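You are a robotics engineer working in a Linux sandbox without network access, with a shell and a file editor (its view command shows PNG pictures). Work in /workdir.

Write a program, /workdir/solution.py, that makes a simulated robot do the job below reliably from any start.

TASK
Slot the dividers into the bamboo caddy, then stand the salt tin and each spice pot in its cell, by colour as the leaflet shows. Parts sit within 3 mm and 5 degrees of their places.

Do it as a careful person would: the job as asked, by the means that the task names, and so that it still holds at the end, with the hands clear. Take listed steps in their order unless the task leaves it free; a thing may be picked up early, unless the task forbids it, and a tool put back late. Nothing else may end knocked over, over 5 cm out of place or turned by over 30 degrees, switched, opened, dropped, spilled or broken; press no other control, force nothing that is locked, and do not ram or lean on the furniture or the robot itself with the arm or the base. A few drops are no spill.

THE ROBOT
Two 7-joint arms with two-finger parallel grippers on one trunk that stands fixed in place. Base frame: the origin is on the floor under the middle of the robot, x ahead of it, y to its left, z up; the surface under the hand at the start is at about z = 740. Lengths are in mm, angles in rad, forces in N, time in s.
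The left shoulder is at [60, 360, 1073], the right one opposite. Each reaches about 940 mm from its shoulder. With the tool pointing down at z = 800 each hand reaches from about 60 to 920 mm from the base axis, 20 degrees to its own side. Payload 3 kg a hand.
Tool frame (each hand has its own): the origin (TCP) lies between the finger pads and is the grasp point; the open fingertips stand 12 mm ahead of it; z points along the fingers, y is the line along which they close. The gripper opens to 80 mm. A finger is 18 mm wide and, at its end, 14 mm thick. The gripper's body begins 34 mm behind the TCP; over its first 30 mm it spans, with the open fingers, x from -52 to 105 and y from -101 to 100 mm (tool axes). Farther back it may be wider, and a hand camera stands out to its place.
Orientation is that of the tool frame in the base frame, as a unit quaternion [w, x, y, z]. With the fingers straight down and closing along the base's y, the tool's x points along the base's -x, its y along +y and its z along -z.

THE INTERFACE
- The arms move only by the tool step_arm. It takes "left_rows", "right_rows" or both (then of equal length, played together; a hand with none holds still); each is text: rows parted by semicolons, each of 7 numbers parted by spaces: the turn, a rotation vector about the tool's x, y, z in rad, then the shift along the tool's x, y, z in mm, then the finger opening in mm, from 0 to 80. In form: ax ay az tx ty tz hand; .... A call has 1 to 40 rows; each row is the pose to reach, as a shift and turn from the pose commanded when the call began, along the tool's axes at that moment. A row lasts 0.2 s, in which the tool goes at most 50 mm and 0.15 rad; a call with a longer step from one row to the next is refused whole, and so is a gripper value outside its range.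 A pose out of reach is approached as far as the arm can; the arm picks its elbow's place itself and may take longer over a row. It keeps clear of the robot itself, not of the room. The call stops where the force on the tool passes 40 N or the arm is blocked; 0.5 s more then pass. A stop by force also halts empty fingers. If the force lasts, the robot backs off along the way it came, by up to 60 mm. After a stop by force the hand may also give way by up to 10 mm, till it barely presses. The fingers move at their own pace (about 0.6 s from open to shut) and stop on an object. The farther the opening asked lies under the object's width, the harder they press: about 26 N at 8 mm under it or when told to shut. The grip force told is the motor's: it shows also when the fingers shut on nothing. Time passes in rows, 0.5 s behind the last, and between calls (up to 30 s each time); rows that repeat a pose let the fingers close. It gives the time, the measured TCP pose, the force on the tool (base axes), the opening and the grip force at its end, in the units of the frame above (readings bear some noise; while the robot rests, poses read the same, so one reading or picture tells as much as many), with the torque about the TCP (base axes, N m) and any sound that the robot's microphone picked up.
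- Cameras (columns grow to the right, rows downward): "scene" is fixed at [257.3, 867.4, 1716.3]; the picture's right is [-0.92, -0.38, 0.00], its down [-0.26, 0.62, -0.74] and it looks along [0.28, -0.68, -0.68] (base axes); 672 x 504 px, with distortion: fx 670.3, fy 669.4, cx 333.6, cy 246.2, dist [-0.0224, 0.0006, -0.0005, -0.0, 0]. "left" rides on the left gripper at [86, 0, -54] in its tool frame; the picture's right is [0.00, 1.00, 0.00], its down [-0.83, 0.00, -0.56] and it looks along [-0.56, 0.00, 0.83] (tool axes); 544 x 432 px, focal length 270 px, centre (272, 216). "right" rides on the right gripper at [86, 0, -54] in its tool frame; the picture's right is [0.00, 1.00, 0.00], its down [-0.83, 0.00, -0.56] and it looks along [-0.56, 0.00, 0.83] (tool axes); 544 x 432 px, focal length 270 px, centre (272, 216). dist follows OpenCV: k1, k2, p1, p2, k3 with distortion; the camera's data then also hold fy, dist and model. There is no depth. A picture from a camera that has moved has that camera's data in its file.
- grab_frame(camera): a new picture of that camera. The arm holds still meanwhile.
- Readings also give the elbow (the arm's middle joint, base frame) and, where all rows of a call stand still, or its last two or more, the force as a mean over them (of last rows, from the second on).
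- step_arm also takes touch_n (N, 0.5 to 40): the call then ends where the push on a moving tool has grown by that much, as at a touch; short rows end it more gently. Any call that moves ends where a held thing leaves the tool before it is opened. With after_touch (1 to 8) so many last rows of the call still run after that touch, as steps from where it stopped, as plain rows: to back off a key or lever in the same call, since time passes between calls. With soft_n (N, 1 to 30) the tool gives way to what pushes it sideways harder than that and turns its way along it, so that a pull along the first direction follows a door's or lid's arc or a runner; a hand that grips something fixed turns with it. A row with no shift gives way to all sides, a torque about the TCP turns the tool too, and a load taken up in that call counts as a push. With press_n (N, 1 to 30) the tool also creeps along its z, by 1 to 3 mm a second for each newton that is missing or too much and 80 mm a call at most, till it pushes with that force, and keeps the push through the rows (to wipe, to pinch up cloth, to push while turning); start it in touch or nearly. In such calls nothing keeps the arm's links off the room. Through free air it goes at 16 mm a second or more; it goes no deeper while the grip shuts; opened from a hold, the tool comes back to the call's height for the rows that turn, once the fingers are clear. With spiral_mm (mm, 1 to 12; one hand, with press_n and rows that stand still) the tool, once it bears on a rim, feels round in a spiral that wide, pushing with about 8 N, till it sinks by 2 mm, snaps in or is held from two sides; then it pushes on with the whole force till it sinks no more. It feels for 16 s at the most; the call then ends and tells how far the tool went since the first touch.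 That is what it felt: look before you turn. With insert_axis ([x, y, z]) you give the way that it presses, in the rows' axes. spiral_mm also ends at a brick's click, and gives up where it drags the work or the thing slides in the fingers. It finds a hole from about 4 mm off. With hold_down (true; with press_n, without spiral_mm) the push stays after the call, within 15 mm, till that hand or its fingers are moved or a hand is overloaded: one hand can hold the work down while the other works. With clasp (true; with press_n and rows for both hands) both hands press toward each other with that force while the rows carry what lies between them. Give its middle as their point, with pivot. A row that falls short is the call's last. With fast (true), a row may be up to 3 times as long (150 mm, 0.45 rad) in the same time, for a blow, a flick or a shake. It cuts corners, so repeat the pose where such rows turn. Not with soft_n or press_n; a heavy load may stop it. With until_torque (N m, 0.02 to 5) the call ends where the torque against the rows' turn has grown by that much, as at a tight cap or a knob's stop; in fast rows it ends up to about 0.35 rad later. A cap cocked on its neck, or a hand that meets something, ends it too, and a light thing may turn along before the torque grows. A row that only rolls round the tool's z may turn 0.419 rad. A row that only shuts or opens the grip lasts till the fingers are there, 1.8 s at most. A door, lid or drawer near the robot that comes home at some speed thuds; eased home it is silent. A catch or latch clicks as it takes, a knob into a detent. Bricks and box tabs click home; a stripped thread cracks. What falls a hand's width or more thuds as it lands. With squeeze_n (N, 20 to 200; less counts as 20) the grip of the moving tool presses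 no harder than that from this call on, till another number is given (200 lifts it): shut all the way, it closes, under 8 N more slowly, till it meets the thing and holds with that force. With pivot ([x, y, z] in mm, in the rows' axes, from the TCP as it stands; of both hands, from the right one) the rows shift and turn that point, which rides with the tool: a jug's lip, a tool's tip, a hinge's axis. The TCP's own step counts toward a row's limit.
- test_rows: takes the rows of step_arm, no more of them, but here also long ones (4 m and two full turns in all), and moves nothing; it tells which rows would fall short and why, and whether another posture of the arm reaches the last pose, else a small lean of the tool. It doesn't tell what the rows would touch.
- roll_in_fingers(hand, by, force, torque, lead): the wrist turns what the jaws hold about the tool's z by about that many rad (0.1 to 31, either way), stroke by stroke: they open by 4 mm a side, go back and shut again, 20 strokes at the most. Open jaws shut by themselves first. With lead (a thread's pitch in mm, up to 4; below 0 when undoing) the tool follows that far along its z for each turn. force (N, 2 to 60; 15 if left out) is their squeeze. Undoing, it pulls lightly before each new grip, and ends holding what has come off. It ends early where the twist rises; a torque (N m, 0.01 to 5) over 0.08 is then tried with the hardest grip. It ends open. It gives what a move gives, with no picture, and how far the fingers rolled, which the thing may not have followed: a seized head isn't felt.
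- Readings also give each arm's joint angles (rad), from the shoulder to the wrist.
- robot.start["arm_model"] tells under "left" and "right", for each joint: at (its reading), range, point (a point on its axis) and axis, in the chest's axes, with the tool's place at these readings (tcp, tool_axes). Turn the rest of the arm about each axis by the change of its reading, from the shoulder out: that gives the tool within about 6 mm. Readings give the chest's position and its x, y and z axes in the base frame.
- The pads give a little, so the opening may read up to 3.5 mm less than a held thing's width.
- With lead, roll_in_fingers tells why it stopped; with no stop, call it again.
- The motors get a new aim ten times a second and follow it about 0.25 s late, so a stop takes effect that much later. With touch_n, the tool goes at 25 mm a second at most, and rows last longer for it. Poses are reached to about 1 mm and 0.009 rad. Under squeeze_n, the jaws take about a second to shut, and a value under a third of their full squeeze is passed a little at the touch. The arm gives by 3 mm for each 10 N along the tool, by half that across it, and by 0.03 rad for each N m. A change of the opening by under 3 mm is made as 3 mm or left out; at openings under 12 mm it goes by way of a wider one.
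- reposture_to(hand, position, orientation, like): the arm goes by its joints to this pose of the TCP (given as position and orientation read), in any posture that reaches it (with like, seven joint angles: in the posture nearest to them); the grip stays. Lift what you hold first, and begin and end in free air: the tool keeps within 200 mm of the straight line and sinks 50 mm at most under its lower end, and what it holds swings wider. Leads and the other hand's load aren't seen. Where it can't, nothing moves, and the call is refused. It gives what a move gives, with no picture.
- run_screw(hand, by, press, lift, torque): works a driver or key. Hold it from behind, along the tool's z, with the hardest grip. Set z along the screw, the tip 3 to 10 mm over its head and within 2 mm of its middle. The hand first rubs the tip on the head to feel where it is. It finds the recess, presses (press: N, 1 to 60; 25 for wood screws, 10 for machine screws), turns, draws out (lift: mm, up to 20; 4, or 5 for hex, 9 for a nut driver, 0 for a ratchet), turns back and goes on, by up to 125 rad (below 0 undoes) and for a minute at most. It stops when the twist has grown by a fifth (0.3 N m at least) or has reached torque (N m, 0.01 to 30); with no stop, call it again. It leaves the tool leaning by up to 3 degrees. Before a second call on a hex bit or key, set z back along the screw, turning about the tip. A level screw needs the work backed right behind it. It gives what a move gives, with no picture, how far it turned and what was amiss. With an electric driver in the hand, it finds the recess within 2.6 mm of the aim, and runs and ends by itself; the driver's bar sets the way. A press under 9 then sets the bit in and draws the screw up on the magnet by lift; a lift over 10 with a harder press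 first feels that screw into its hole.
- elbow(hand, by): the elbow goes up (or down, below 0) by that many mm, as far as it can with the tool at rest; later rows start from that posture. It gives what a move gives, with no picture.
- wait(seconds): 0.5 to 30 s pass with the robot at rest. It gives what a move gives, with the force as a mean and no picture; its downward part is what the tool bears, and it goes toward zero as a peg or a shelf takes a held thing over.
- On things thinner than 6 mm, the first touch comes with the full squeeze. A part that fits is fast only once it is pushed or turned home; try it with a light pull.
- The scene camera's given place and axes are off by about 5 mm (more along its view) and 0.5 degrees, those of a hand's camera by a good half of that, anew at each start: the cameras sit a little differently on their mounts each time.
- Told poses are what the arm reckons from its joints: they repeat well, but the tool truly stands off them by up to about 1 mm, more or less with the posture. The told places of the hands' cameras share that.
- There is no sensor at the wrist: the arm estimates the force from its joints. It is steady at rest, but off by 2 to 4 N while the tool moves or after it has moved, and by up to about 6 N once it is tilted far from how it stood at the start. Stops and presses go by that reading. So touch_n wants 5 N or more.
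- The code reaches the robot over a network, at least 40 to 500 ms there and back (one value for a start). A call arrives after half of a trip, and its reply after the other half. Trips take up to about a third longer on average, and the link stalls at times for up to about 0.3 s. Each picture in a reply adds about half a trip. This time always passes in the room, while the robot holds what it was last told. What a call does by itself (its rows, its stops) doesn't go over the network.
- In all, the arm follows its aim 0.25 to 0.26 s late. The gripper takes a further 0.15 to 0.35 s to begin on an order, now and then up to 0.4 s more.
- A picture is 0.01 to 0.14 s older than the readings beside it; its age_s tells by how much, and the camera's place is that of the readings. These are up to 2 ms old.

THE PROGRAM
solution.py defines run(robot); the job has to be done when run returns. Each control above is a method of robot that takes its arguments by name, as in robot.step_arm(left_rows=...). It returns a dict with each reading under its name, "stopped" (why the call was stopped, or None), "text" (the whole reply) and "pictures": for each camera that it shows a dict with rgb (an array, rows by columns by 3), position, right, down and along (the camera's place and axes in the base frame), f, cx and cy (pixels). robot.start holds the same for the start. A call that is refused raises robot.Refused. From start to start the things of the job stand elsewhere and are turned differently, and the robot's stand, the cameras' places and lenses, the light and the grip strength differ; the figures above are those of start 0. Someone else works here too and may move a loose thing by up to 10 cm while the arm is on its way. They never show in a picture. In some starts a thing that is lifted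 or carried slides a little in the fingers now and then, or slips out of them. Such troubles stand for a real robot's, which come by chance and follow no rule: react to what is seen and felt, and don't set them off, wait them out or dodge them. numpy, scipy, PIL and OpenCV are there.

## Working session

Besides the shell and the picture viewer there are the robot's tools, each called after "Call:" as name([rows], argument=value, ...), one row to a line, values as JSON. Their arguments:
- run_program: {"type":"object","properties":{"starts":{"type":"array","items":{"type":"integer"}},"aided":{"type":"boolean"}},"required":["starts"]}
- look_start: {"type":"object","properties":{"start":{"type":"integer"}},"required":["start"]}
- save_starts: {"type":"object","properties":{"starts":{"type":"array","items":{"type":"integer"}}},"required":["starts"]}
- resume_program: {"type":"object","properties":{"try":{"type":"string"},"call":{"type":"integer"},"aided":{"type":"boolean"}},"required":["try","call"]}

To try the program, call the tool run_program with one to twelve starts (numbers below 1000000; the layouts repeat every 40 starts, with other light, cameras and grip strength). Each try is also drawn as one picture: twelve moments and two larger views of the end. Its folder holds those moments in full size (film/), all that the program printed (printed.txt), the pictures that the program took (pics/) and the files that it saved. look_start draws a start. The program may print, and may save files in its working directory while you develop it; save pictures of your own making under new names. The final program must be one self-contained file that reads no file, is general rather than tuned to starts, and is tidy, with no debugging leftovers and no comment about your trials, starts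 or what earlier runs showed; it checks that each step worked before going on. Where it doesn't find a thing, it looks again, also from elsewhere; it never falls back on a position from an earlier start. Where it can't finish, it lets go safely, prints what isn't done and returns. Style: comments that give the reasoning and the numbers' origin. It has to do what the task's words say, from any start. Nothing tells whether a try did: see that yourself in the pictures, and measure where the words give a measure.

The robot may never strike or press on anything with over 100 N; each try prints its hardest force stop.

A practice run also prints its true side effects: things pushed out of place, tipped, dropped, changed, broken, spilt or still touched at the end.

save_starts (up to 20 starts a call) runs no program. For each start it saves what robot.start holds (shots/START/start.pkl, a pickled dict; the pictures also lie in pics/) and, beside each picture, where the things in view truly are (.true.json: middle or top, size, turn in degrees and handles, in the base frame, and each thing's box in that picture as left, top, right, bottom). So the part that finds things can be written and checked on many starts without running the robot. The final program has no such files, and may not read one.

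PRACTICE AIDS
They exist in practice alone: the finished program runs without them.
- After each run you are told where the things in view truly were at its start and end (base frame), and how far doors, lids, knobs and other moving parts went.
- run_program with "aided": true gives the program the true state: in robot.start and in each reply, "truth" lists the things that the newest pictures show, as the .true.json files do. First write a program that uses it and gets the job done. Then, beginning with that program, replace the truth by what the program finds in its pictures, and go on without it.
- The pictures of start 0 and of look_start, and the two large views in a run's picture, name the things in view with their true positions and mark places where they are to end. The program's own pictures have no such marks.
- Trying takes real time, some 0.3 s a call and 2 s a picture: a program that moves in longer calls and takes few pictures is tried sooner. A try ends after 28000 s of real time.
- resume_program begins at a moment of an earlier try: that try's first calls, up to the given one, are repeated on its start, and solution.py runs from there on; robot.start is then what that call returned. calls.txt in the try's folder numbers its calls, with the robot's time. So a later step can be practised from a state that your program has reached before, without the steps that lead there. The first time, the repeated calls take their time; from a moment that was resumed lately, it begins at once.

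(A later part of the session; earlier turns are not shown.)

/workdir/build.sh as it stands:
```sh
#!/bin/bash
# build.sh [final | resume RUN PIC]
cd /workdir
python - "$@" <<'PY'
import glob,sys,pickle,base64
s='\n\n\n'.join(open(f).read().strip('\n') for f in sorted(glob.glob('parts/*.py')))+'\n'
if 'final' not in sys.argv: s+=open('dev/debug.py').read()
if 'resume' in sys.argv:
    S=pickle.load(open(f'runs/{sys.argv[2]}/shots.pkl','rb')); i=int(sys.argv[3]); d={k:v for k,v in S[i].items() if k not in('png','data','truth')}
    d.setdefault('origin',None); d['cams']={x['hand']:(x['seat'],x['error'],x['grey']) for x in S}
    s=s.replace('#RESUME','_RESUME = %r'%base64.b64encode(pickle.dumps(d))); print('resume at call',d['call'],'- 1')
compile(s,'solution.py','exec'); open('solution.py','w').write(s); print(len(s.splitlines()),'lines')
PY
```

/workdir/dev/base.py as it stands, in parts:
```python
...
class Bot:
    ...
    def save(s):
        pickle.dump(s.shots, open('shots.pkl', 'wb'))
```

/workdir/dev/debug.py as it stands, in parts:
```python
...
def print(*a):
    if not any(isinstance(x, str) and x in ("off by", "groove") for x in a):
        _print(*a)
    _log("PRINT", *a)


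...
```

Call:
run_program(starts=[60,61,62,63,64,65,66,67,68,69,71,73], aided=false)

```text
start 60: the program ran to its end; ended at 532 s after 299 calls; force stops 0; side effects: none; picture: runs/031_start60/film.png
truly, at the start (base frame, mm): bamboo caddy middle [786.0, 47.0, 763.0], turned -87.0 degrees; long divider middle [671.0, 352.0, 768.0], turned -17.0 degrees; cross divider middle [611.0, 324.0, 768.0], turned -17.0 degrees; cross divider middle [598.0, 281.0, 768.0], turned -17.0 degrees; short divider middle [732.0, 264.0, 768.0], turned -17.0 degrees; paprika pot middle [779.0, -255.0, 783.0], turned -5.0 degrees; turmeric pot middle [877.0, -197.0, 783.0], turned -160.0 degrees; oregano pot middle [854.0, -304.0, 783.0], turned 101.0 degrees; cumin pot middle [595.0, -28.0, 783.0], turned -22.0 degrees; pepper pot middle [718.0, -148.0, 783.0], turned 169.0 degrees; juniper pot middle [533.0, -107.0, 783.0], turned -107.0 degrees; sea salt tin middle [584.0, 77.0, 781.0], turned -132.0 degrees; pulp strainer middle [645.0, -380.0, 755.0], turned -90.0 degrees; divider holder middle [658.0, 309.0, 749.0], turned -107.0 degrees; spouted juice bowl middle [766.0, -471.0, 762.0], turned -102.0 degrees; drip dish middle [605.0, -525.0, 749.0], turned -90.0 degrees
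truly, at the end (base frame, mm): bamboo caddy middle [787.0, 48.0, 763.0], turned -87.0 degrees; long divider middle [787.0, 49.0, 766.0], turned -87.0 degrees; cross divider middle [791.0, -11.0, 766.0], turned 3.0 degrees; cross divider middle [784.0, 108.0, 766.0], turned 3.0 degrees; short divider middle [759.0, 47.0, 766.0], turned 3.0 degrees; paprika pot middle [752.0, 137.0, 789.0], turned -18.0 degrees; turmeric pot middle [756.0, 77.0, 789.0], turned -144.0 degrees; oregano pot middle [759.0, 17.0, 789.0], turned 114.0 degrees; cumin pot middle [762.0, -43.0, 789.0], turned -50.0 degrees; pepper pot middle [812.0, 140.0, 789.0], turned 129.0 degrees; juniper pot middle [822.0, -40.0, 789.0], turned -107.0 degrees; sea salt tin middle [818.0, 49.0, 787.0], turned -87.0 degrees; drip dish middle [605.0, -525.0, 749.0], turned -90.0 degrees; pulp strainer middle [645.0, -380.0, 755.0], turned -90.0 degrees
Trouble: the right arm did not arrive: stopped in row 5 (right hand): the held thing left the tool; the commanded pose is now the measured one.
Done.

start 61: the program ran to its end; ended at 489 s after 290 calls; force stops 0; side effects: none; picture: runs/031_start61/film.png
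truly, at the start (base frame, mm): bamboo caddy middle [806.0, 56.0, 763.0], turned -75.0 degrees; long divider middle [700.0, 387.0, 768.0], turned 26.0 degrees; cross divider middle [674.0, 325.0, 768.0], turned 26.0 degrees; cross divider middle [694.0, 284.0, 768.0], turned 26.0 degrees; short divider middle [804.0, 363.0, 768.0], turned 26.0 degrees; paprika pot middle [696.0, -221.0, 783.0], turned -47.0 degrees; turmeric pot middle [836.0, -162.0, 783.0], turned -178.0 degrees; oregano pot middle [775.0, -235.0, 783.0], turned -3.0 degrees; cumin pot middle [593.0, -11.0, 783.0], turned 15.0 degrees; pepper pot middle [746.0, -134.0, 783.0], turned -82.0 degrees; juniper pot middle [544.0, -180.0, 783.0], turned -89.0 degrees; sea salt tin middle [595.0, 163.0, 781.0], turned 9.0 degrees; pulp strainer middle [695.0, -380.0, 755.0], turned -90.0 degrees; divider holder middle [719.0, 347.0, 749.0], turned -64.0 degrees; drip dish middle [655.0, -525.0, 749.0], turned -90.0 degrees
truly, at the end (base frame, mm): bamboo caddy middle [807.0, 56.0, 763.0], turned -75.0 degrees; long divider middle [807.0, 56.0, 766.0], turned 105.0 degrees; cross divider middle [792.0, 114.0, 766.0], turned 15.0 degrees; cross divider middle [823.0, -2.0, 766.0], turned 15.0 degrees; short divider middle [780.0, 48.0, 766.0], turned 15.0 degrees; paprika pot middle [756.0, 135.0, 789.0], turned -24.0 degrees; turmeric pot middle [770.0, 77.0, 789.0], turned -149.0 degrees; oregano pot middle [786.0, 18.0, 789.0], turned -10.0 degrees; cumin pot middle [802.0, -38.0, 789.0], turned -9.0 degrees; pepper pot middle [813.0, 150.0, 789.0], turned -124.0 degrees; juniper pot middle [859.0, -23.0, 789.0], turned -49.0 degrees; sea salt tin middle [837.0, 63.0, 787.0], turned -75.0 degrees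; drip dish middle [655.0, -525.0, 749.0], turned -90.0 degrees
Done.

start 62: the program ran to its end; ended at 494 s after 288 calls; force stops 0; side effects: none; picture: runs/031_start62/film.png
truly, at the start (base frame, mm): bamboo caddy middle [714.0, 78.0, 763.0], turned -97.0 degrees; long divider middle [668.0, 348.0, 768.0], turned 2.0 degrees; cross divider middle [619.0, 302.0, 768.0], turned 2.0 degrees; cross divider middle [620.0, 257.0, 768.0], turned 2.0 degrees; short divider middle [753.0, 284.0, 768.0], turned 2.0 degrees; paprika pot middle [675.0, -279.0, 783.0], turned -170.0 degrees; turmeric pot middle [775.0, -145.0, 783.0], turned -122.0 degrees; oregano pot middle [783.0, -263.0, 783.0], turned 151.0 degrees; cumin pot middle [454.0, 19.0, 783.0], turned 155.0 degrees; pepper pot middle [693.0, -122.0, 783.0], turned -100.0 degrees; juniper pot middle [550.0, -105.0, 783.0], turned 106.0 degrees; sea salt tin middle [480.0, 126.0, 781.0], turned -21.0 degrees; divider holder middle [669.0, 303.0, 749.0], turned -88.0 degrees; pulp strainer middle [595.0, -380.0, 755.0], turned -90.0 degrees
truly, at the end (base frame, mm): bamboo caddy middle [715.0, 78.0, 763.0], turned -97.0 degrees; long divider middle [715.0, 78.0, 766.0], turned -97.0 degrees; cross divider middle [708.0, 19.0, 766.0], turned -7.0 degrees; cross divider middle [722.0, 138.0, 766.0], turned -6.0 degrees; short divider middle [687.0, 81.0, 766.0], turned -6.0 degrees; paprika pot middle [696.0, 171.0, 789.0], turned 176.0 degrees; turmeric pot middle [690.0, 111.0, 789.0], turned -158.0 degrees; oregano pot middle [683.0, 52.0, 789.0], turned -126.0 degrees; cumin pot middle [675.0, -8.0, 789.0], turned 98.0 degrees; pepper pot middle [756.0, 165.0, 789.0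], turned -145.0 degrees; juniper pot middle [735.0, -14.0, 789.0], turned 116.0 degrees; sea salt tin middle [745.0, 75.0, 787.0], turned -97.0 degrees; drip dish middle [555.0, -525.0, 749.0], turned -90.0 degrees; pulp strainer middle [595.0, -380.0, 755.0], turned -90.0 degrees
Done.

start 63: the program ran to its end; ended at 517 s after 290 calls; force stops 0; side effects: none; picture: runs/031_start63/film.png
truly, at the start (base frame, mm): bamboo caddy middle [687.0, 118.0, 763.0], turned -96.0 degrees; long divider middle [655.0, 437.0, 768.0], turned 20.0 degrees; cross divider middle [624.0, 377.0, 768.0], turned 20.0 degrees; cross divider middle [640.0, 335.0, 768.0], turned 20.0 degrees; short divider middle [757.0, 403.0, 768.0], turned 20.0 degrees; paprika pot middle [684.0, -210.0, 783.0], turned -96.0 degrees; turmeric pot middle [765.0, -74.0, 783.0], turned 8.0 degrees; oregano pot middle [764.0, -174.0, 783.0], turned 4.0 degrees; cumin pot middle [473.0, 43.0, 783.0], turned 33.0 degrees; pepper pot middle [677.0, -99.0, 783.0], turned -98.0 degrees; juniper pot middle [475.0, -107.0, 783.0], turned 160.0 degrees; sea salt tin middle [514.0, 140.0, 781.0], turned 24.0 degrees; pulp strainer middle [595.0, -330.0, 755.0], turned -90.0 degrees; divider holder middle [671.0, 394.0, 749.0], turned -70.0 degrees; spouted juice bowl middle [716.0, -421.0, 762.0], turned -102.0 degrees
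truly, at the end (base frame, mm): bamboo caddy middle [686.0, 118.0, 763.0], turned -96.0 degrees; long divider middle [686.0, 118.0, 766.0], turned -96.0 degrees; cross divider middle [679.0, 58.0, 766.0], turned -6.0 degrees; cross divider middle [693.0, 178.0, 766.0], turned -6.0 degrees; short divider middle [657.0, 121.0, 766.0], turned -6.0 degrees; paprika pot middle [665.0, 209.0, 789.0], turned -86.0 degrees; turmeric pot middle [660.0, 151.0, 789.0], turned -39.0 degrees; oregano pot middle [652.0, 91.0, 789.0], turned 84.0 degrees; cumin pot middle [645.0, 32.0, 789.0], turned 61.0 degrees; pepper pot middle [725.0, 203.0, 789.0], turned -99.0 degrees; juniper pot middle [706.0, 25.0, 789.0], turned 165.0 degrees; sea salt tin middle [716.0, 114.0, 787.0], turned 83.0 degrees; drip dish middle [555.0, -475.0, 749.0], turned -90.0 degrees; pulp strainer middle [595.0, -330.0, 755.0], turned -90.0 degrees
Done.

start 64: the program ran to its end; ended at 496 s after 293 calls; force stops 0; side effects: none; picture: runs/031_start64/film.png
truly, at the start (base frame, mm): bamboo caddy middle [674.0, -44.0, 763.0], turned -90.0 degrees; long divider middle [642.0, 258.0, 768.0], turned 24.0 degrees; cross divider middle [615.0, 197.0, 768.0], turned 24.0 degrees; cross divider middle [633.0, 156.0, 768.0], turned 24.0 degrees; short divider middle [745.0, 231.0, 768.0], turned 24.0 degrees; paprika pot middle [606.0, -374.0, 783.0], turned -129.0 degrees; turmeric pot middle [759.0, -284.0, 783.0], turned 137.0 degrees; oregano pot middle [725.0, -436.0, 783.0], turned 32.0 degrees; cumin pot middle [540.0, -192.0, 783.0], turned -83.0 degrees; pepper pot middle [672.0, -253.0, 783.0], turned 124.0 degrees; juniper pot middle [512.0, -304.0, 783.0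], turned 19.0 degrees; sea salt tin middle [511.0, -27.0, 781.0], turned -140.0 degrees; divider holder middle [660.0, 217.0, 749.0], turned -66.0 degrees; pulp strainer middle [595.0, -480.0, 755.0], turned -90.0 degrees; spouted juice bowl middle [716.0, -571.0, 762.0], turned -102.0 degrees; drip dish middle [555.0, -625.0, 749.0], turned -90.0 degrees
truly, at the end (base frame, mm): bamboo caddy middle [674.0, -43.0, 763.0], turned -90.0 degrees; long divider middle [674.0, -43.0, 766.0], turned -90.0 degrees; cross divider middle [674.0, 17.0, 766.0], turned 0.0 degrees; cross divider middle [674.0, -102.0, 766.0], turned 0.0 degrees; short divider middle [645.0, -42.0, 766.0], turned 0.0 degrees; paprika pot middle [644.0, 48.0, 789.0], turned -151.0 degrees; turmeric pot middle [644.0, -12.0, 789.0], turned 123.0 degrees; oregano pot middle [644.0, -72.0, 789.0], turned 28.0 degrees; cumin pot middle [644.0, -132.0, 789.0], turned -101.0 degrees; pepper pot middle [703.0, 47.0, 789.0], turned 153.0 degrees; juniper pot middle [704.0, -133.0, 789.0], turned 54.0 degrees; sea salt tin middle [704.0, -43.0, 787.0], turned -90.0 degrees; pulp strainer middle [595.0, -480.0, 755.0], turned -90.0 degrees; drip dish middle [555.0, -625.0, 749.0], turned -90.0 degrees
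Trouble: the right arm did not arrive: stopped in row 10 (right hand): the held thing left the tool; the commanded pose is now the measured one.
Done.

start 65: the program ran to its end; ended at 437 s after 257 calls; force stops 0; side effects: none; picture: runs/031_start65/film.png
truly, at the start (base frame, mm): bamboo caddy middle [722.0, 1.0, 763.0], turned -93.0 degrees; long divider middle [627.0, 311.0, 768.0], turned -33.0 degrees; cross divider middle [561.0, 301.0, 768.0], turned -33.0 degrees; cross divider middle [536.0, 264.0, 768.0], turned -33.0 degrees; short divider middle [660.0, 209.0, 768.0], turned -33.0 degrees; paprika pot middle [611.0, -306.0, 783.0], turned -130.0 degrees; turmeric pot middle [851.0, -291.0, 783.0], turned 108.0 degrees; oregano pot middle [710.0, -325.0, 783.0], turned -38.0 degrees; cumin pot middle [554.0, -111.0, 783.0], turned -30.0 degrees; pepper pot middle [638.0, -184.0, 783.0], turned -133.0 degrees; juniper pot middle [431.0, -105.0, 783.0], turned 179.0 degrees; sea salt tin middle [509.0, 55.0, 781.0], turned -105.0 degrees; pulp strainer middle [595.0, -430.0, 755.0], turned -90.0 degrees; divider holder middle [603.0, 274.0, 749.0], turned -123.0 degrees; spouted juice bowl middle [716.0, -521.0, 762.0], turned -102.0 degrees; drip dish middle [555.0, -575.0, 749.0], turned -90.0 degrees
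truly, at the end (base frame, mm): bamboo caddy middle [722.0, 0.0, 763.0], turned -92.0 degrees; long divider middle [722.0, 0.0, 766.0], turned -92.0 degrees; cross divider middle [720.0, -60.0, 766.0], turned -2.0 degrees; cross divider middle [725.0, 60.0, 766.0], turned -2.0 degrees; short divider middle [694.0, 1.0, 766.0], turned -2.0 degrees; paprika pot middle [611.0, -306.0, 783.0], turned -130.0 degrees; turmeric pot middle [851.0, -291.0, 783.0], turned 108.0 degrees; oregano pot middle [710.0, -325.0, 783.0], turned -38.0 degrees; cumin pot middle [554.0, -111.0, 783.0], turned -30.0 degrees; pepper pot middle [638.0, -184.0, 783.0], turned -133.0 degrees; juniper pot middle [431.0, -105.0, 783.0], turned 179.0 degrees; sea salt tin middle [753.0, 0.0, 787.0], turned -92.0 degrees; pulp strainer middle [595.0, -430.0, 755.0], turned -90.0 degrees; drip dish middle [555.0, -575.0, 749.0], turned -90.0 degrees
Trouble: the left arm did not arrive: stopped in row 6 (left hand): the held thing left the tool; the commanded pose is now the measured one.
Trouble: neither hand can take the black pot.
Trouble: neither hand can take the black pot.
Trouble: neither hand can take the black pot.
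Trouble: neither hand can take the black pot.
Trouble: the black pot is not where it was.
Trouble: the black pot is not where it was.
Trouble: the black pot is not where it was.
Trouble: the black pot is not where it was.
Trouble: the black pot is not where it was.
Trouble: the black pot is not where it was.
Not done. Not in the caddy: black pot, blue pot, red pot, yellow pot, green pot, orange pot

start 66: the program ran to its end; ended at 726 s after 336 calls; force stops 0; side effects: none; picture: runs/031_start66/film.png
truly, at the start (base frame, mm): bamboo caddy middle [789.0, 101.0, 763.0], turned -96.0 degrees; long divider middle [763.0, 394.0, 768.0], turned 14.0 degrees; cross divider middle [725.0, 338.0, 768.0], turned 14.0 degrees; cross divider middle [736.0, 295.0, 768.0], turned 14.0 degrees; short divider middle [859.0, 349.0, 768.0], turned 14.0 degrees; paprika pot middle [634.0, -169.0, 783.0], turned 59.0 degrees; turmeric pot middle [865.0, -104.0, 783.0], turned -68.0 degrees; oregano pot middle [807.0, -260.0, 783.0], turned 121.0 degrees; cumin pot middle [635.0, 26.0, 783.0], turned -130.0 degrees; pepper pot middle [767.0, -83.0, 783.0], turned -106.0 degrees; juniper pot middle [519.0, -29.0, 783.0], turned 39.0 degrees; sea salt tin middle [558.0, 155.0, 781.0], turned 24.0 degrees; pulp strainer middle [695.0, -330.0, 755.0], turned -90.0 degrees
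truly, at the end (base frame, mm): bamboo caddy middle [788.0, 100.0, 763.0], turned -96.0 degrees; long divider middle [788.0, 100.0, 766.0], turned -96.0 degrees; cross divider middle [795.0, 160.0, 766.0], turned -6.0 degrees; cross divider middle [782.0, 40.0, 766.0], turned -6.0 degrees; short divider middle [760.0, 103.0, 766.0], turned -6.0 degrees; paprika pot middle [768.0, 194.0, 789.0], turned 115.0 degrees; turmeric pot middle [762.0, 133.0, 789.0], turned -74.0 degrees; oregano pot middle [756.0, 73.0, 789.0], turned 90.0 degrees; cumin pot middle [749.0, 14.0, 789.0], turned -98.0 degrees; pepper pot middle [827.0, 187.0, 789.0], turned -159.0 degrees; juniper pot middle [809.0, 7.0, 789.0], turned 32.0 degrees; sea salt tin middle [819.0, 97.0, 787.0], turned 84.0 degrees; drip dish middle [655.0, -475.0, 749.0], turned -90.0 degrees
Trouble: the left cross divider has caught on the rim.
Trouble: the left cross divider has caught on the rim.
Done.

start 67: the program ran to its end; ended at 371 s after 175 calls; force stops 0; side effects: none; picture: runs/031_start67/film.png
truly, at the start (base frame, mm): bamboo caddy middle [707.0, 31.0, 763.0], turned 78.0 degrees; long divider middle [622.0, 309.0, 768.0], turned 9.0 degrees; cross divider middle [580.0, 257.0, 768.0], turned 9.0 degrees; cross divider middle [587.0, 212.0, 768.0], turned 9.0 degrees; short divider middle [715.0, 256.0, 768.0], turned 9.0 degrees; paprika pot middle [587.0, -315.0, 783.0], turned 75.0 degrees; turmeric pot middle [773.0, -190.0, 783.0], turned -88.0 degrees; oregano pot middle [728.0, -345.0, 783.0], turned -39.0 degrees; cumin pot middle [524.0, -57.0, 783.0], turned 4.0 degrees; pepper pot middle [619.0, -163.0, 783.0], turned -118.0 degrees; juniper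 pot middle [470.0, -221.0, 783.0], turned -35.0 degrees; sea salt tin middle [528.0, 72.0, 781.0], turned -170.0 degrees; pulp strainer middle [595.0, -430.0, 755.0], turned -90.0 degrees; divider holder middle [629.0, 264.0, 749.0], turned -81.0 degrees; spouted juice bowl middle [716.0, -521.0, 762.0], turned -102.0 degrees; drip dish middle [555.0, -575.0, 749.0], turned -90.0 degrees
truly, at the end (base frame, mm): bamboo caddy middle [707.0, 31.0, 763.0], turned 78.0 degrees; long divider middle [709.0, 82.0, 775.0], turned -81.0 degrees; cross divider middle [580.0, 256.0, 768.0], turned 9.0 degrees; cross divider middle [587.0, 212.0, 768.0], turned 9.0 degrees; short divider middle [715.0, 256.0, 768.0], turned 9.0 degrees; paprika pot middle [587.0, -315.0, 783.0], turned 75.0 degrees; turmeric pot middle [773.0, -190.0, 783.0], turned -88.0 degrees; oregano pot middle [728.0, -345.0, 783.0], turned -39.0 degrees; cumin pot middle [524.0, -57.0, 783.0], turned 4.0 degrees; pepper pot middle [619.0, -163.0, 783.0], turned -118.0 degrees; juniper pot middle [470.0, -221.0, 783.0], turned -35.0 degrees; sea salt tin middle [528.0, 72.0, 781.0], turned -170.0 degrees; pulp strainer middle [595.0, -430.0, 755.0], turned -90.0 degrees; drip dish middle [555.0, -575.0, 749.0], turned -90.0 degrees
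Trouble: the left arm did not arrive: stopped in row 14 (left hand): the held thing left the tool; the commanded pose is now the measured one.
Trouble: the long divider has not been found.
Trouble: the long divider has not been found.
Trouble: the long divider has not been found.
Trouble: the long divider has not been found.
Trouble: the long divider has not been found.
Trouble: the long divider has not been found.
Trouble: the long divider has not been found.
Trouble: the long divider has not been found.
Trouble: the long divider has not been found.
Not done. Not in the caddy: long divider, left cross divider, right cross divider, short divider, salt tin, black pot, blue pot, red pot, yellow pot, green pot, orange pot

start 68: the program ran to its end; ended at 580 s after 313 calls; force stops 0; side effects: none; picture: runs/031_start68/film.png
truly, at the start (base frame, mm): bamboo caddy middle [656.0, 50.0, 763.0], turned -91.0 degrees; long divider middle [676.0, 375.0, 768.0], turned -5.0 degrees; cross divider middle [623.0, 335.0, 768.0], turned -5.0 degrees; cross divider middle [619.0, 290.0, 768.0], turned -5.0 degrees; short divider middle [753.0, 301.0, 768.0], turned -5.0 degrees; paprika pot middle [613.0, -225.0, 783.0], turned 148.0 degrees; turmeric pot middle [731.0, -146.0, 783.0], turned -87.0 degrees; oregano pot middle [732.0, -223.0, 783.0], turned -149.0 degrees; cumin pot middle [518.0, -26.0, 783.0], turned 39.0 degrees; pepper pot middle [653.0, -143.0, 783.0], turned -87.0 degrees; juniper pot middle [416.0, -118.0, 783.0], turned -68.0 degrees; sea salt tin middle [508.0, 179.0, 781.0], turned 92.0 degrees; pulp strainer middle [595.0, -380.0, 755.0], turned -90.0 degrees; spouted juice bowl middle [716.0, -471.0, 762.0], turned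 -102.0 degrees; drip dish middle [555.0, -525.0, 749.0], turned -90.0 degrees; divider holder middle [672.0, 331.0, 749.0], turned -95.0 degrees
truly, at the end (base frame, mm): bamboo caddy middle [656.0, 50.0, 763.0], turned -91.0 degrees; long divider middle [656.0, 50.0, 766.0], turned -91.0 degrees; cross divider middle [657.0, 110.0, 766.0], turned -1.0 degrees; cross divider middle [656.0, -10.0, 766.0], turned -1.0 degrees; short divider middle [628.0, 50.0, 766.0], turned -1.0 degrees; paprika pot middle [628.0, 140.0, 789.0], turned -125.0 degrees; turmeric pot middle [627.0, 80.0, 789.0], turned 5.0 degrees; oregano pot middle [627.0, 20.0, 789.0], turned 178.0 degrees; cumin pot middle [625.0, -39.0, 789.0], turned 7.0 degrees; pepper pot middle [688.0, 140.0, 789.0], turned -118.0 degrees; juniper pot middle [685.0, -40.0, 789.0], turned -62.0 degrees; sea salt tin middle [687.0, 49.0, 787.0], turned 89.0 degrees; drip dish middle [555.0, -525.0, 749.0], turned -90.0 degrees; pulp strainer middle [595.0, -380.0, 755.0], turned -90.0 degrees
Trouble: the left arm did not arrive: stopped in row 4 (left hand): the held thing left the tool; the commanded pose is now the measured one.
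Trouble: the right arm did not arrive: stopped in row 5 (right hand): the held thing left the tool; the commanded pose is now the measured one.
Done.

start 69: the program ran to its end; ended at 505 s after 286 calls; force stops 0; side effects: none; picture: runs/031_start69/film.png
truly, at the start (base frame, mm): bamboo caddy middle [796.0, 104.0, 763.0], turned -93.0 degrees; long divider middle [681.0, 404.0, 768.0], turned -27.0 degrees; cross divider middle [616.0, 387.0, 768.0], turned -27.0 degrees; cross divider middle [595.0, 347.0, 768.0], turned -27.0 degrees; short divider middle [724.0, 307.0, 768.0], turned -27.0 degrees; paprika pot middle [728.0, -206.0, 783.0], turned 105.0 degrees; turmeric pot middle [835.0, -84.0, 783.0], turned 70.0 degrees; oregano pot middle [843.0, -231.0, 783.0], turned -103.0 degrees; cumin pot middle [579.0, -44.0, 783.0], turned -64.0 degrees; pepper pot middle [757.0, -124.0, 783.0], turned 92.0 degrees; juniper pot middle [607.0, -170.0, 783.0], turned 125.0 degrees; sea salt tin middle [641.0, 102.0, 781.0], turned 24.0 degrees; pulp strainer middle [695.0, -330.0, 755.0], turned -90.0 degrees; divider holder middle [660.0, 364.0, 749.0], turned -117.0 degrees; drip dish middle [655.0, -475.0, 749.0], turned -90.0 degrees; spouted juice bowl middle [816.0, -421.0, 762.0], turned -102.0 degrees
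truly, at the end (base frame, mm): bamboo caddy middle [796.0, 104.0, 763.0], turned -93.0 degrees; long divider middle [797.0, 104.0, 766.0], turned -93.0 degrees; cross divider middle [794.0, 44.0, 766.0], turned -2.0 degrees; cross divider middle [800.0, 164.0, 766.0], turned 177.0 degrees; short divider middle [768.0, 105.0, 766.0], turned -3.0 degrees; paprika pot middle [770.0, 195.0, 789.0], turned 123.0 degrees; turmeric pot middle [768.0, 136.0, 789.0], turned 38.0 degrees; oregano pot middle [766.0, 76.0, 789.0], turned -134.0 degrees; cumin pot middle [763.0, 15.0, 789.0], turned -30.0 degrees; pepper pot middle [831.0, 193.0, 789.0], turned 54.0 degrees; juniper pot middle [822.0, 12.0, 789.0], turned 168.0 degrees; sea salt tin middle [827.0, 102.0, 787.0], turned 88.0 degrees; drip dish middle [655.0, -475.0, 749.0], turned -90.0 degrees; divider holder middle [660.0, 364.0, 749.0], turned -117.0 degrees
Done.

start 71: the program ran to its end; ended at 567 s after 289 calls; force stops 0; side effects: none; picture: runs/031_start71/film.png
truly, at the start (base frame, mm): bamboo caddy middle [664.0, 159.0, 763.0], turned -82.0 degrees; long divider middle [659.0, 478.0, 768.0], turned 26.0 degrees; cross divider middle [633.0, 416.0, 768.0], turned 26.0 degrees; cross divider middle [653.0, 376.0, 768.0], turned 26.0 degrees; short divider middle [763.0, 454.0, 768.0], turned 26.0 degrees; paprika pot middle [553.0, -124.0, 783.0], turned -179.0 degrees; turmeric pot middle [753.0, -53.0, 783.0], turned -108.0 degrees; oregano pot middle [884.0, -126.0, 783.0], turned 47.0 degrees; cumin pot middle [476.0, 159.0, 783.0], turned 47.0 degrees; pepper pot middle [651.0, -29.0, 783.0], turned -53.0 degrees; juniper pot middle [403.0, 57.0, 783.0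], turned -91.0 degrees; sea salt tin middle [484.0, 324.0, 781.0], turned -94.0 degrees; divider holder middle [678.0, 438.0, 749.0], turned -64.0 degrees; pulp strainer middle [595.0, -280.0, 755.0], turned -90.0 degrees
truly, at the end (base frame, mm): bamboo caddy middle [664.0, 159.0, 763.0], turned -82.0 degrees; long divider middle [664.0, 159.0, 766.0], turned -83.0 degrees; cross divider middle [656.0, 219.0, 766.0], turned 8.0 degrees; cross divider middle [672.0, 100.0, 766.0], turned 7.0 degrees; short divider middle [635.0, 156.0, 766.0], turned 7.0 degrees; paprika pot middle [622.0, 244.0, 789.0], turned -114.0 degrees; turmeric pot middle [631.0, 185.0, 789.0], turned -134.0 degrees; oregano pot middle [638.0, 126.0, 789.0], turned 64.0 degrees; cumin pot middle [646.0, 67.0, 789.0], turned 1.0 degrees; pepper pot middle [683.0, 252.0, 789.0], turned -39.0 degrees; juniper pot middle [706.0, 74.0, 789.0], turned -91.0 degrees; sea salt tin middle [695.0, 163.0, 787.0], turned -83.0 degrees; drip dish middle [555.0, -425.0, 749.0], turned -90.0 degrees; pulp strainer middle [595.0, -280.0, 755.0], turned -90.0 degrees; drive spindle middle [585.0, -625.0, 766.0], turned -90.0 degrees
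Done.

start 73: the program ran to its end; ended at 546 s after 301 calls; force stops 0; side effects: none; picture: runs/031_start73/film.png
truly, at the start (base frame, mm): bamboo caddy middle [739.0, 81.0, 763.0], turned -93.0 degrees; long divider middle [647.0, 368.0, 768.0], turned -15.0 degrees; cross divider middle [587.0, 338.0, 768.0], turned -15.0 degrees; cross divider middle [575.0, 295.0, 768.0], turned -15.0 degrees; short divider middle [709.0, 282.0, 768.0], turned -15.0 degrees; paprika pot middle [643.0, -259.0, 783.0], turned -55.0 degrees; turmeric pot middle [810.0, -129.0, 783.0], turned -164.0 degrees; oregano pot middle [747.0, -259.0, 783.0], turned -132.0 degrees; cumin pot middle [556.0, 5.0, 783.0], turned 71.0 degrees; pepper pot middle [689.0, -139.0, 783.0], turned -79.0 degrees; juniper pot middle [556.0, -152.0, 783.0], turned 169.0 degrees; sea salt tin middle [587.0, 155.0, 781.0], turned 151.0 degrees; divider holder middle [635.0, 325.0, 749.0], turned -105.0 degrees; pulp strainer middle [645.0, -380.0, 755.0], turned -90.0 degrees; leaflet middle [967.0, 152.0, 873.0], turned -90.0 degrees
truly, at the end (base frame, mm): bamboo caddy middle [739.0, 82.0, 763.0], turned -93.0 degrees; long divider middle [739.0, 81.0, 766.0], turned -93.0 degrees; cross divider middle [742.0, 141.0, 766.0], turned -3.0 degrees; cross divider middle [736.0, 21.0, 766.0], turned -3.0 degrees; short divider middle [711.0, 83.0, 766.0], turned -3.0 degrees; paprika pot middle [713.0, 172.0, 789.0], turned -35.0 degrees; turmeric pot middle [711.0, 112.0, 789.0], turned 177.0 degrees; oregano pot middle [708.0, 53.0, 789.0], turned -157.0 degrees; cumin pot middle [705.0, -7.0, 789.0], turned 108.0 degrees; pepper pot middle [772.0, 171.0,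 789.0], turned -120.0 degrees; juniper pot middle [764.0, -10.0, 789.0], turned -179.0 degrees; sea salt tin middle [770.0, 80.0, 787.0], turned 87.0 degrees; drip dish middle [605.0, -525.0, 749.0], turned -90.0 degrees; pulp strainer middle [645.0, -380.0, 755.0], turned -90.0 degrees; divider holder middle [635.0, 325.0, 749.0], turned -105.0 degrees
Trouble: the left arm did not arrive: stopped in row 5 (left hand): the held thing left the tool; the commanded pose is now the measured one.
Done.
```

View /workdir/runs/031_start67/film.png

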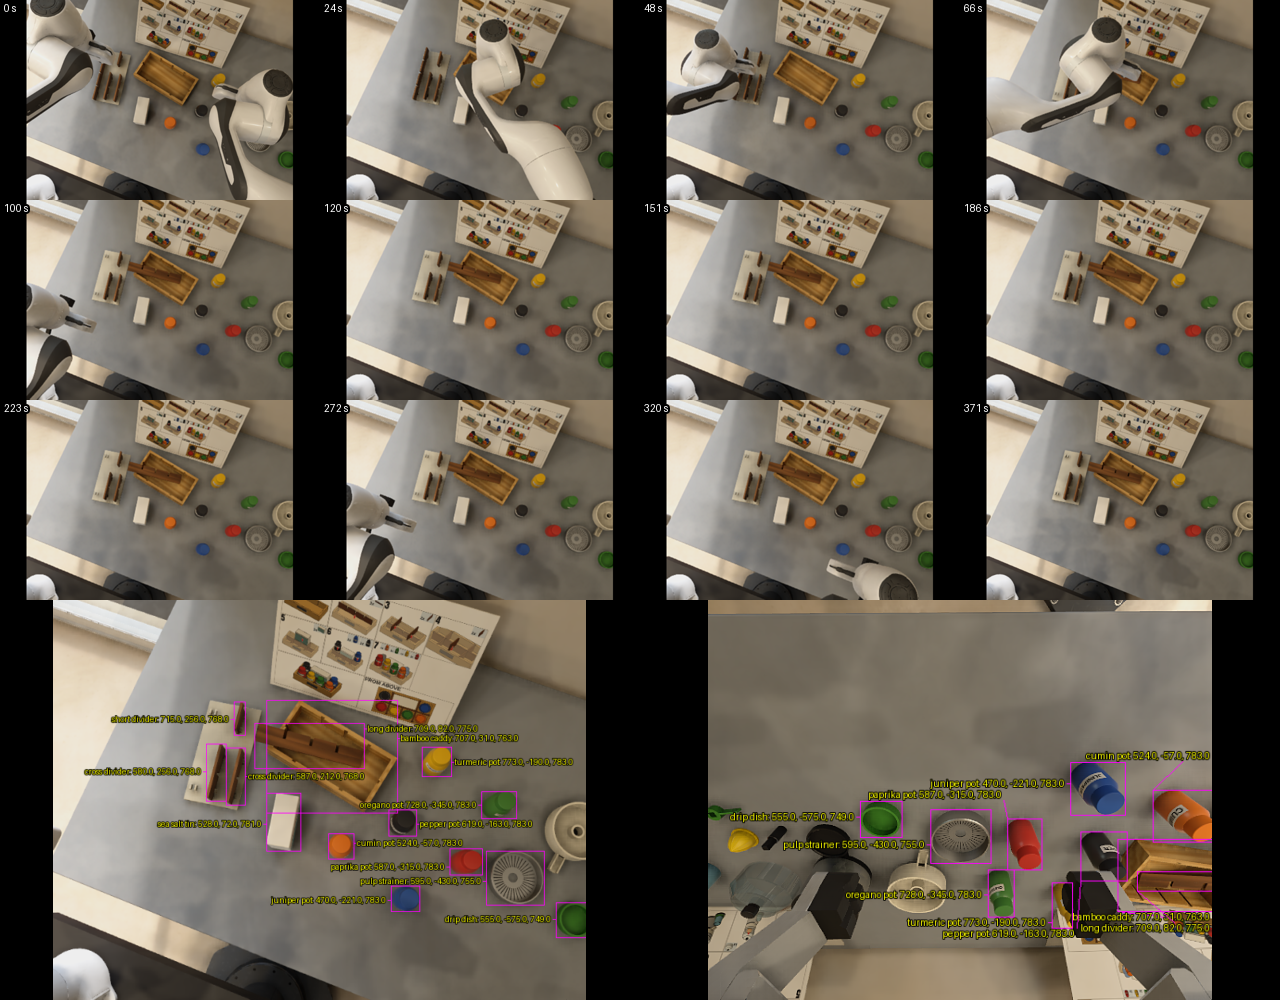

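```bash
cd /workdir; ls runs/031_start65; ls runs/031_start65/pics | wc -l; ls runs/031_start65/pics | tail -70 | grep png | tr '\n' ' '; sed -n 1,3p runs/031_start65/calls.txt | cut -c1-200; ls runs/031_start67/pics | grep png | head -20| tr '\n' ' '
```

```text
calls.txt
film
film.png
pics
printed.txt
solution.py
182
183_left.png 184_right.png 189_left.png 190_right.png 196_left.png 197_right.png 200_right.png 204_right.png 208_right.png 211_right.png 221_right.png 226_right.png 228_right.png 232_right.png 234_right.png 239_right.png 241_right.png 245_right.png 247_right.png 251_left.png 255_left.png 257_left.png 259_left.png 264_left.png 266_left.png 268_left.png 272_left.png 274_left.png 277_left.png 281_left.png 283_left.png 285_left.png 289_left.png 292_left.png 294_left.png 1 1.0 s step_arm
2 1.1 s grab_frame
3 3.3 s step_arm
000_left.png 000_right.png 000_scene.png 002_left.png 004_left.png 007_right.png 009_right.png 013_right.png 016_right.png 018_right.png 022_left.png 025_left.png 027_left.png 030_left.png 034_left.png 043_left.png 045_left.png 049_right.png 051_right.png 055_left.png 
```

```bash
cd /workdir; cd runs/031_start65/pics; python - <<'E'
from PIL import Image
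ns=['190_right','196_left','197_right','200_right','204_right','208_right','211_right','221_right','226_right']
import glob
print(sorted(glob.glob('*.png'))[-52:-34])
im=Image.new('RGB',(544*3,432*3))
for i,n in enumerate(ns): im.paste(Image.open(n+'.png').rotate(180),(544*(i%3),432*(i//3)))
im.save('/workdir/pics/m.png')
E
cd /workdir; ./build.sh
```

```text
['127_left.png', '130_left.png', '135_left.png', '141_left.png', '142_right.png', '145_left.png', '146_right.png', '151_left.png', '152_right.png', '158_left.png', '159_right.png', '163_left.png', '165_left.png', '169_left.png', '173_left.png', '179_left.png', '180_right.png', '183_left.png']
2055 lines
```

View /workdir/pics/m.png

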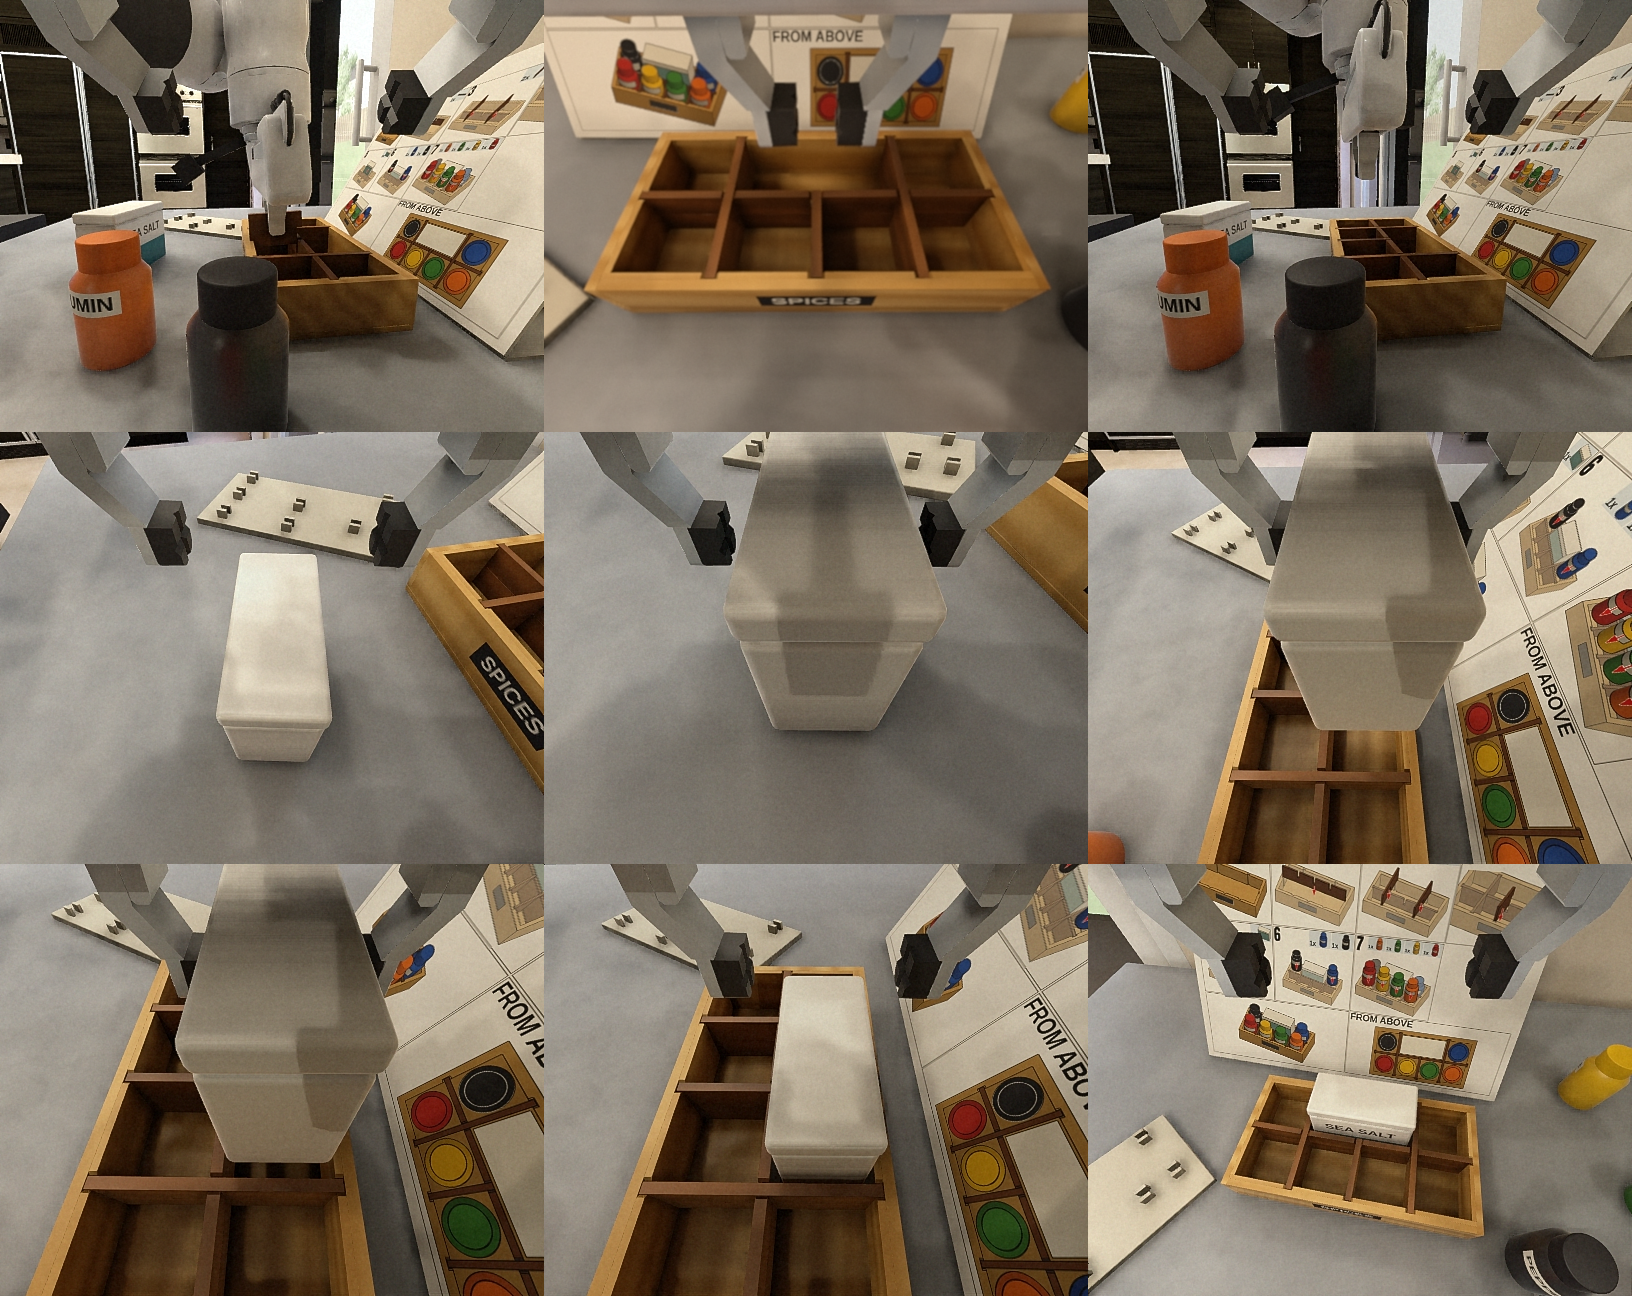

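Call:
run_program(starts=[65,67], aided=true)

```text
start 65: the program ran to its end; ended at 444 s after 253 calls; force stops 0; side effects: none; picture: runs/032_start65/film.png
truly, at the start (base frame, mm): bamboo caddy middle [722.0, 1.0, 763.0], turned -93.0 degrees; long divider middle [627.0, 311.0, 768.0], turned -33.0 degrees; cross divider middle [561.0, 301.0, 768.0], turned -33.0 degrees; cross divider middle [536.0, 264.0, 768.0], turned -33.0 degrees; short divider middle [660.0, 209.0, 768.0], turned -33.0 degrees; paprika pot middle [611.0, -306.0, 783.0], turned -130.0 degrees; turmeric pot middle [851.0, -291.0, 783.0], turned 108.0 degrees; oregano pot middle [710.0, -325.0, 783.0], turned -38.0 degrees; cumin pot middle [554.0, -111.0, 783.0], turned -30.0 degrees; pepper pot middle [638.0, -184.0, 783.0], turned -133.0 degrees; juniper pot middle [431.0, -105.0, 783.0], turned 179.0 degrees; sea salt tin middle [509.0, 55.0, 781.0], turned -105.0 degrees; pulp strainer middle [595.0, -430.0, 755.0], turned -90.0 degrees; divider holder middle [603.0, 274.0, 749.0], turned -123.0 degrees; spouted juice bowl middle [716.0, -521.0, 762.0], turned -102.0 degrees; drip dish middle [555.0, -575.0, 749.0], turned -90.0 degrees
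truly, at the end (base frame, mm): bamboo caddy middle [722.0, 0.0, 763.0], turned -93.0 degrees; long divider middle [722.0, 0.0, 766.0], turned -93.0 degrees; cross divider middle [719.0, -59.0, 766.0], turned -2.0 degrees; cross divider middle [725.0, 60.0, 766.0], turned -3.0 degrees; short divider middle [694.0, 2.0, 766.0], turned -2.0 degrees; paprika pot middle [611.0, -306.0, 783.0], turned -130.0 degrees; turmeric pot middle [851.0, -291.0, 783.0], turned 108.0 degrees; oregano pot middle [710.0, -325.0, 783.0], turned -38.0 degrees; cumin pot middle [554.0, -111.0, 783.0], turned -30.0 degrees; pepper pot middle [587.0, -167.0, 783.0], turned -133.0 degrees; juniper pot middle [431.0, -105.0, 783.0], turned 179.0 degrees; sea salt tin middle [752.0, 0.0, 787.0], turned -92.0 degrees; pulp strainer middle [595.0, -430.0, 755.0], turned -90.0 degrees; drip dish middle [555.0, -575.0, 749.0], turned -90.0 degrees
Trouble: the left arm did not arrive: stopped in row 9 (left hand): the held thing left the tool; the commanded pose is now the measured one.
Trouble: neither hand can take the black pot.
Trouble: neither hand can take the black pot.
Trouble: neither hand can take the black pot.
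Trouble: the black pot is not where it was.
Trouble: the black pot is not where it was.
Trouble: the black pot is not where it was.
Trouble: the black pot is not where it was.
Trouble: the black pot is not where it was.
Trouble: the black pot is not where it was.
Trouble: the black pot is not where it was.
Not done. Not in the caddy: black pot, blue pot, red pot, yellow pot, green pot, orange pot
[253 calls, 89 pictures, robot 443.7 s, real 795 s]

start 67: the program ran to its end; ended at 502 s after 298 calls; force stops 0; side effects: none; picture: runs/032_start67/film.png
truly, at the start (base frame, mm): bamboo caddy middle [707.0, 31.0, 763.0], turned 78.0 degrees; long divider middle [622.0, 309.0, 768.0], turned 9.0 degrees; cross divider middle [580.0, 257.0, 768.0], turned 9.0 degrees; cross divider middle [587.0, 212.0, 768.0], turned 9.0 degrees; short divider middle [715.0, 256.0, 768.0], turned 9.0 degrees; paprika pot middle [587.0, -315.0, 783.0], turned 75.0 degrees; turmeric pot middle [773.0, -190.0, 783.0], turned -88.0 degrees; oregano pot middle [728.0, -345.0, 783.0], turned -39.0 degrees; cumin pot middle [524.0, -57.0, 783.0], turned 4.0 degrees; pepper pot middle [619.0, -163.0, 783.0], turned -118.0 degrees; juniper pot middle [470.0, -221.0, 783.0], turned -35.0 degrees; sea salt tin middle [528.0, 72.0, 781.0], turned -170.0 degrees; pulp strainer middle [595.0, -430.0, 755.0], turned -90.0 degrees; divider holder middle [629.0, 264.0, 749.0], turned -81.0 degrees; spouted juice bowl middle [716.0, -521.0, 762.0], turned -102.0 degrees; drip dish middle [555.0, -575.0, 749.0], turned -90.0 degrees
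truly, at the end (base frame, mm): bamboo caddy middle [708.0, 30.0, 763.0], turned 78.0 degrees; long divider middle [708.0, 30.0, 766.0], turned -102.0 degrees; cross divider middle [696.0, -29.0, 766.0], turned -12.0 degrees; cross divider middle [720.0, 89.0, 766.0], turned -12.0 degrees; short divider middle [736.0, 25.0, 766.0], turned 168.0 degrees; paprika pot middle [719.0, -65.0, 789.0], turned 165.0 degrees; turmeric pot middle [731.0, -6.0, 789.0], turned -13.0 degrees; oregano pot middle [742.0, 55.0, 789.0], turned -67.0 degrees; cumin pot middle [755.0, 112.0, 789.0], turned 33.0 degrees; pepper pot middle [660.0, -52.0, 789.0], turned -93.0 degrees; juniper pot middle [696.0, 124.0, 789.0], turned -17.0 degrees; sea salt tin middle [678.0, 36.0, 787.0], turned -101.0 degrees; pulp strainer middle [595.0, -430.0, 755.0], turned -90.0 degrees; drip dish middle [555.0, -575.0, 749.0], turned -90.0 degrees
Trouble: the right arm did not arrive: stopped in row 5 (right hand): the held thing left the tool; the commanded pose is now the measured one.
Done.
[298 calls, 96 pictures, robot 502.3 s, real 947 s]
```

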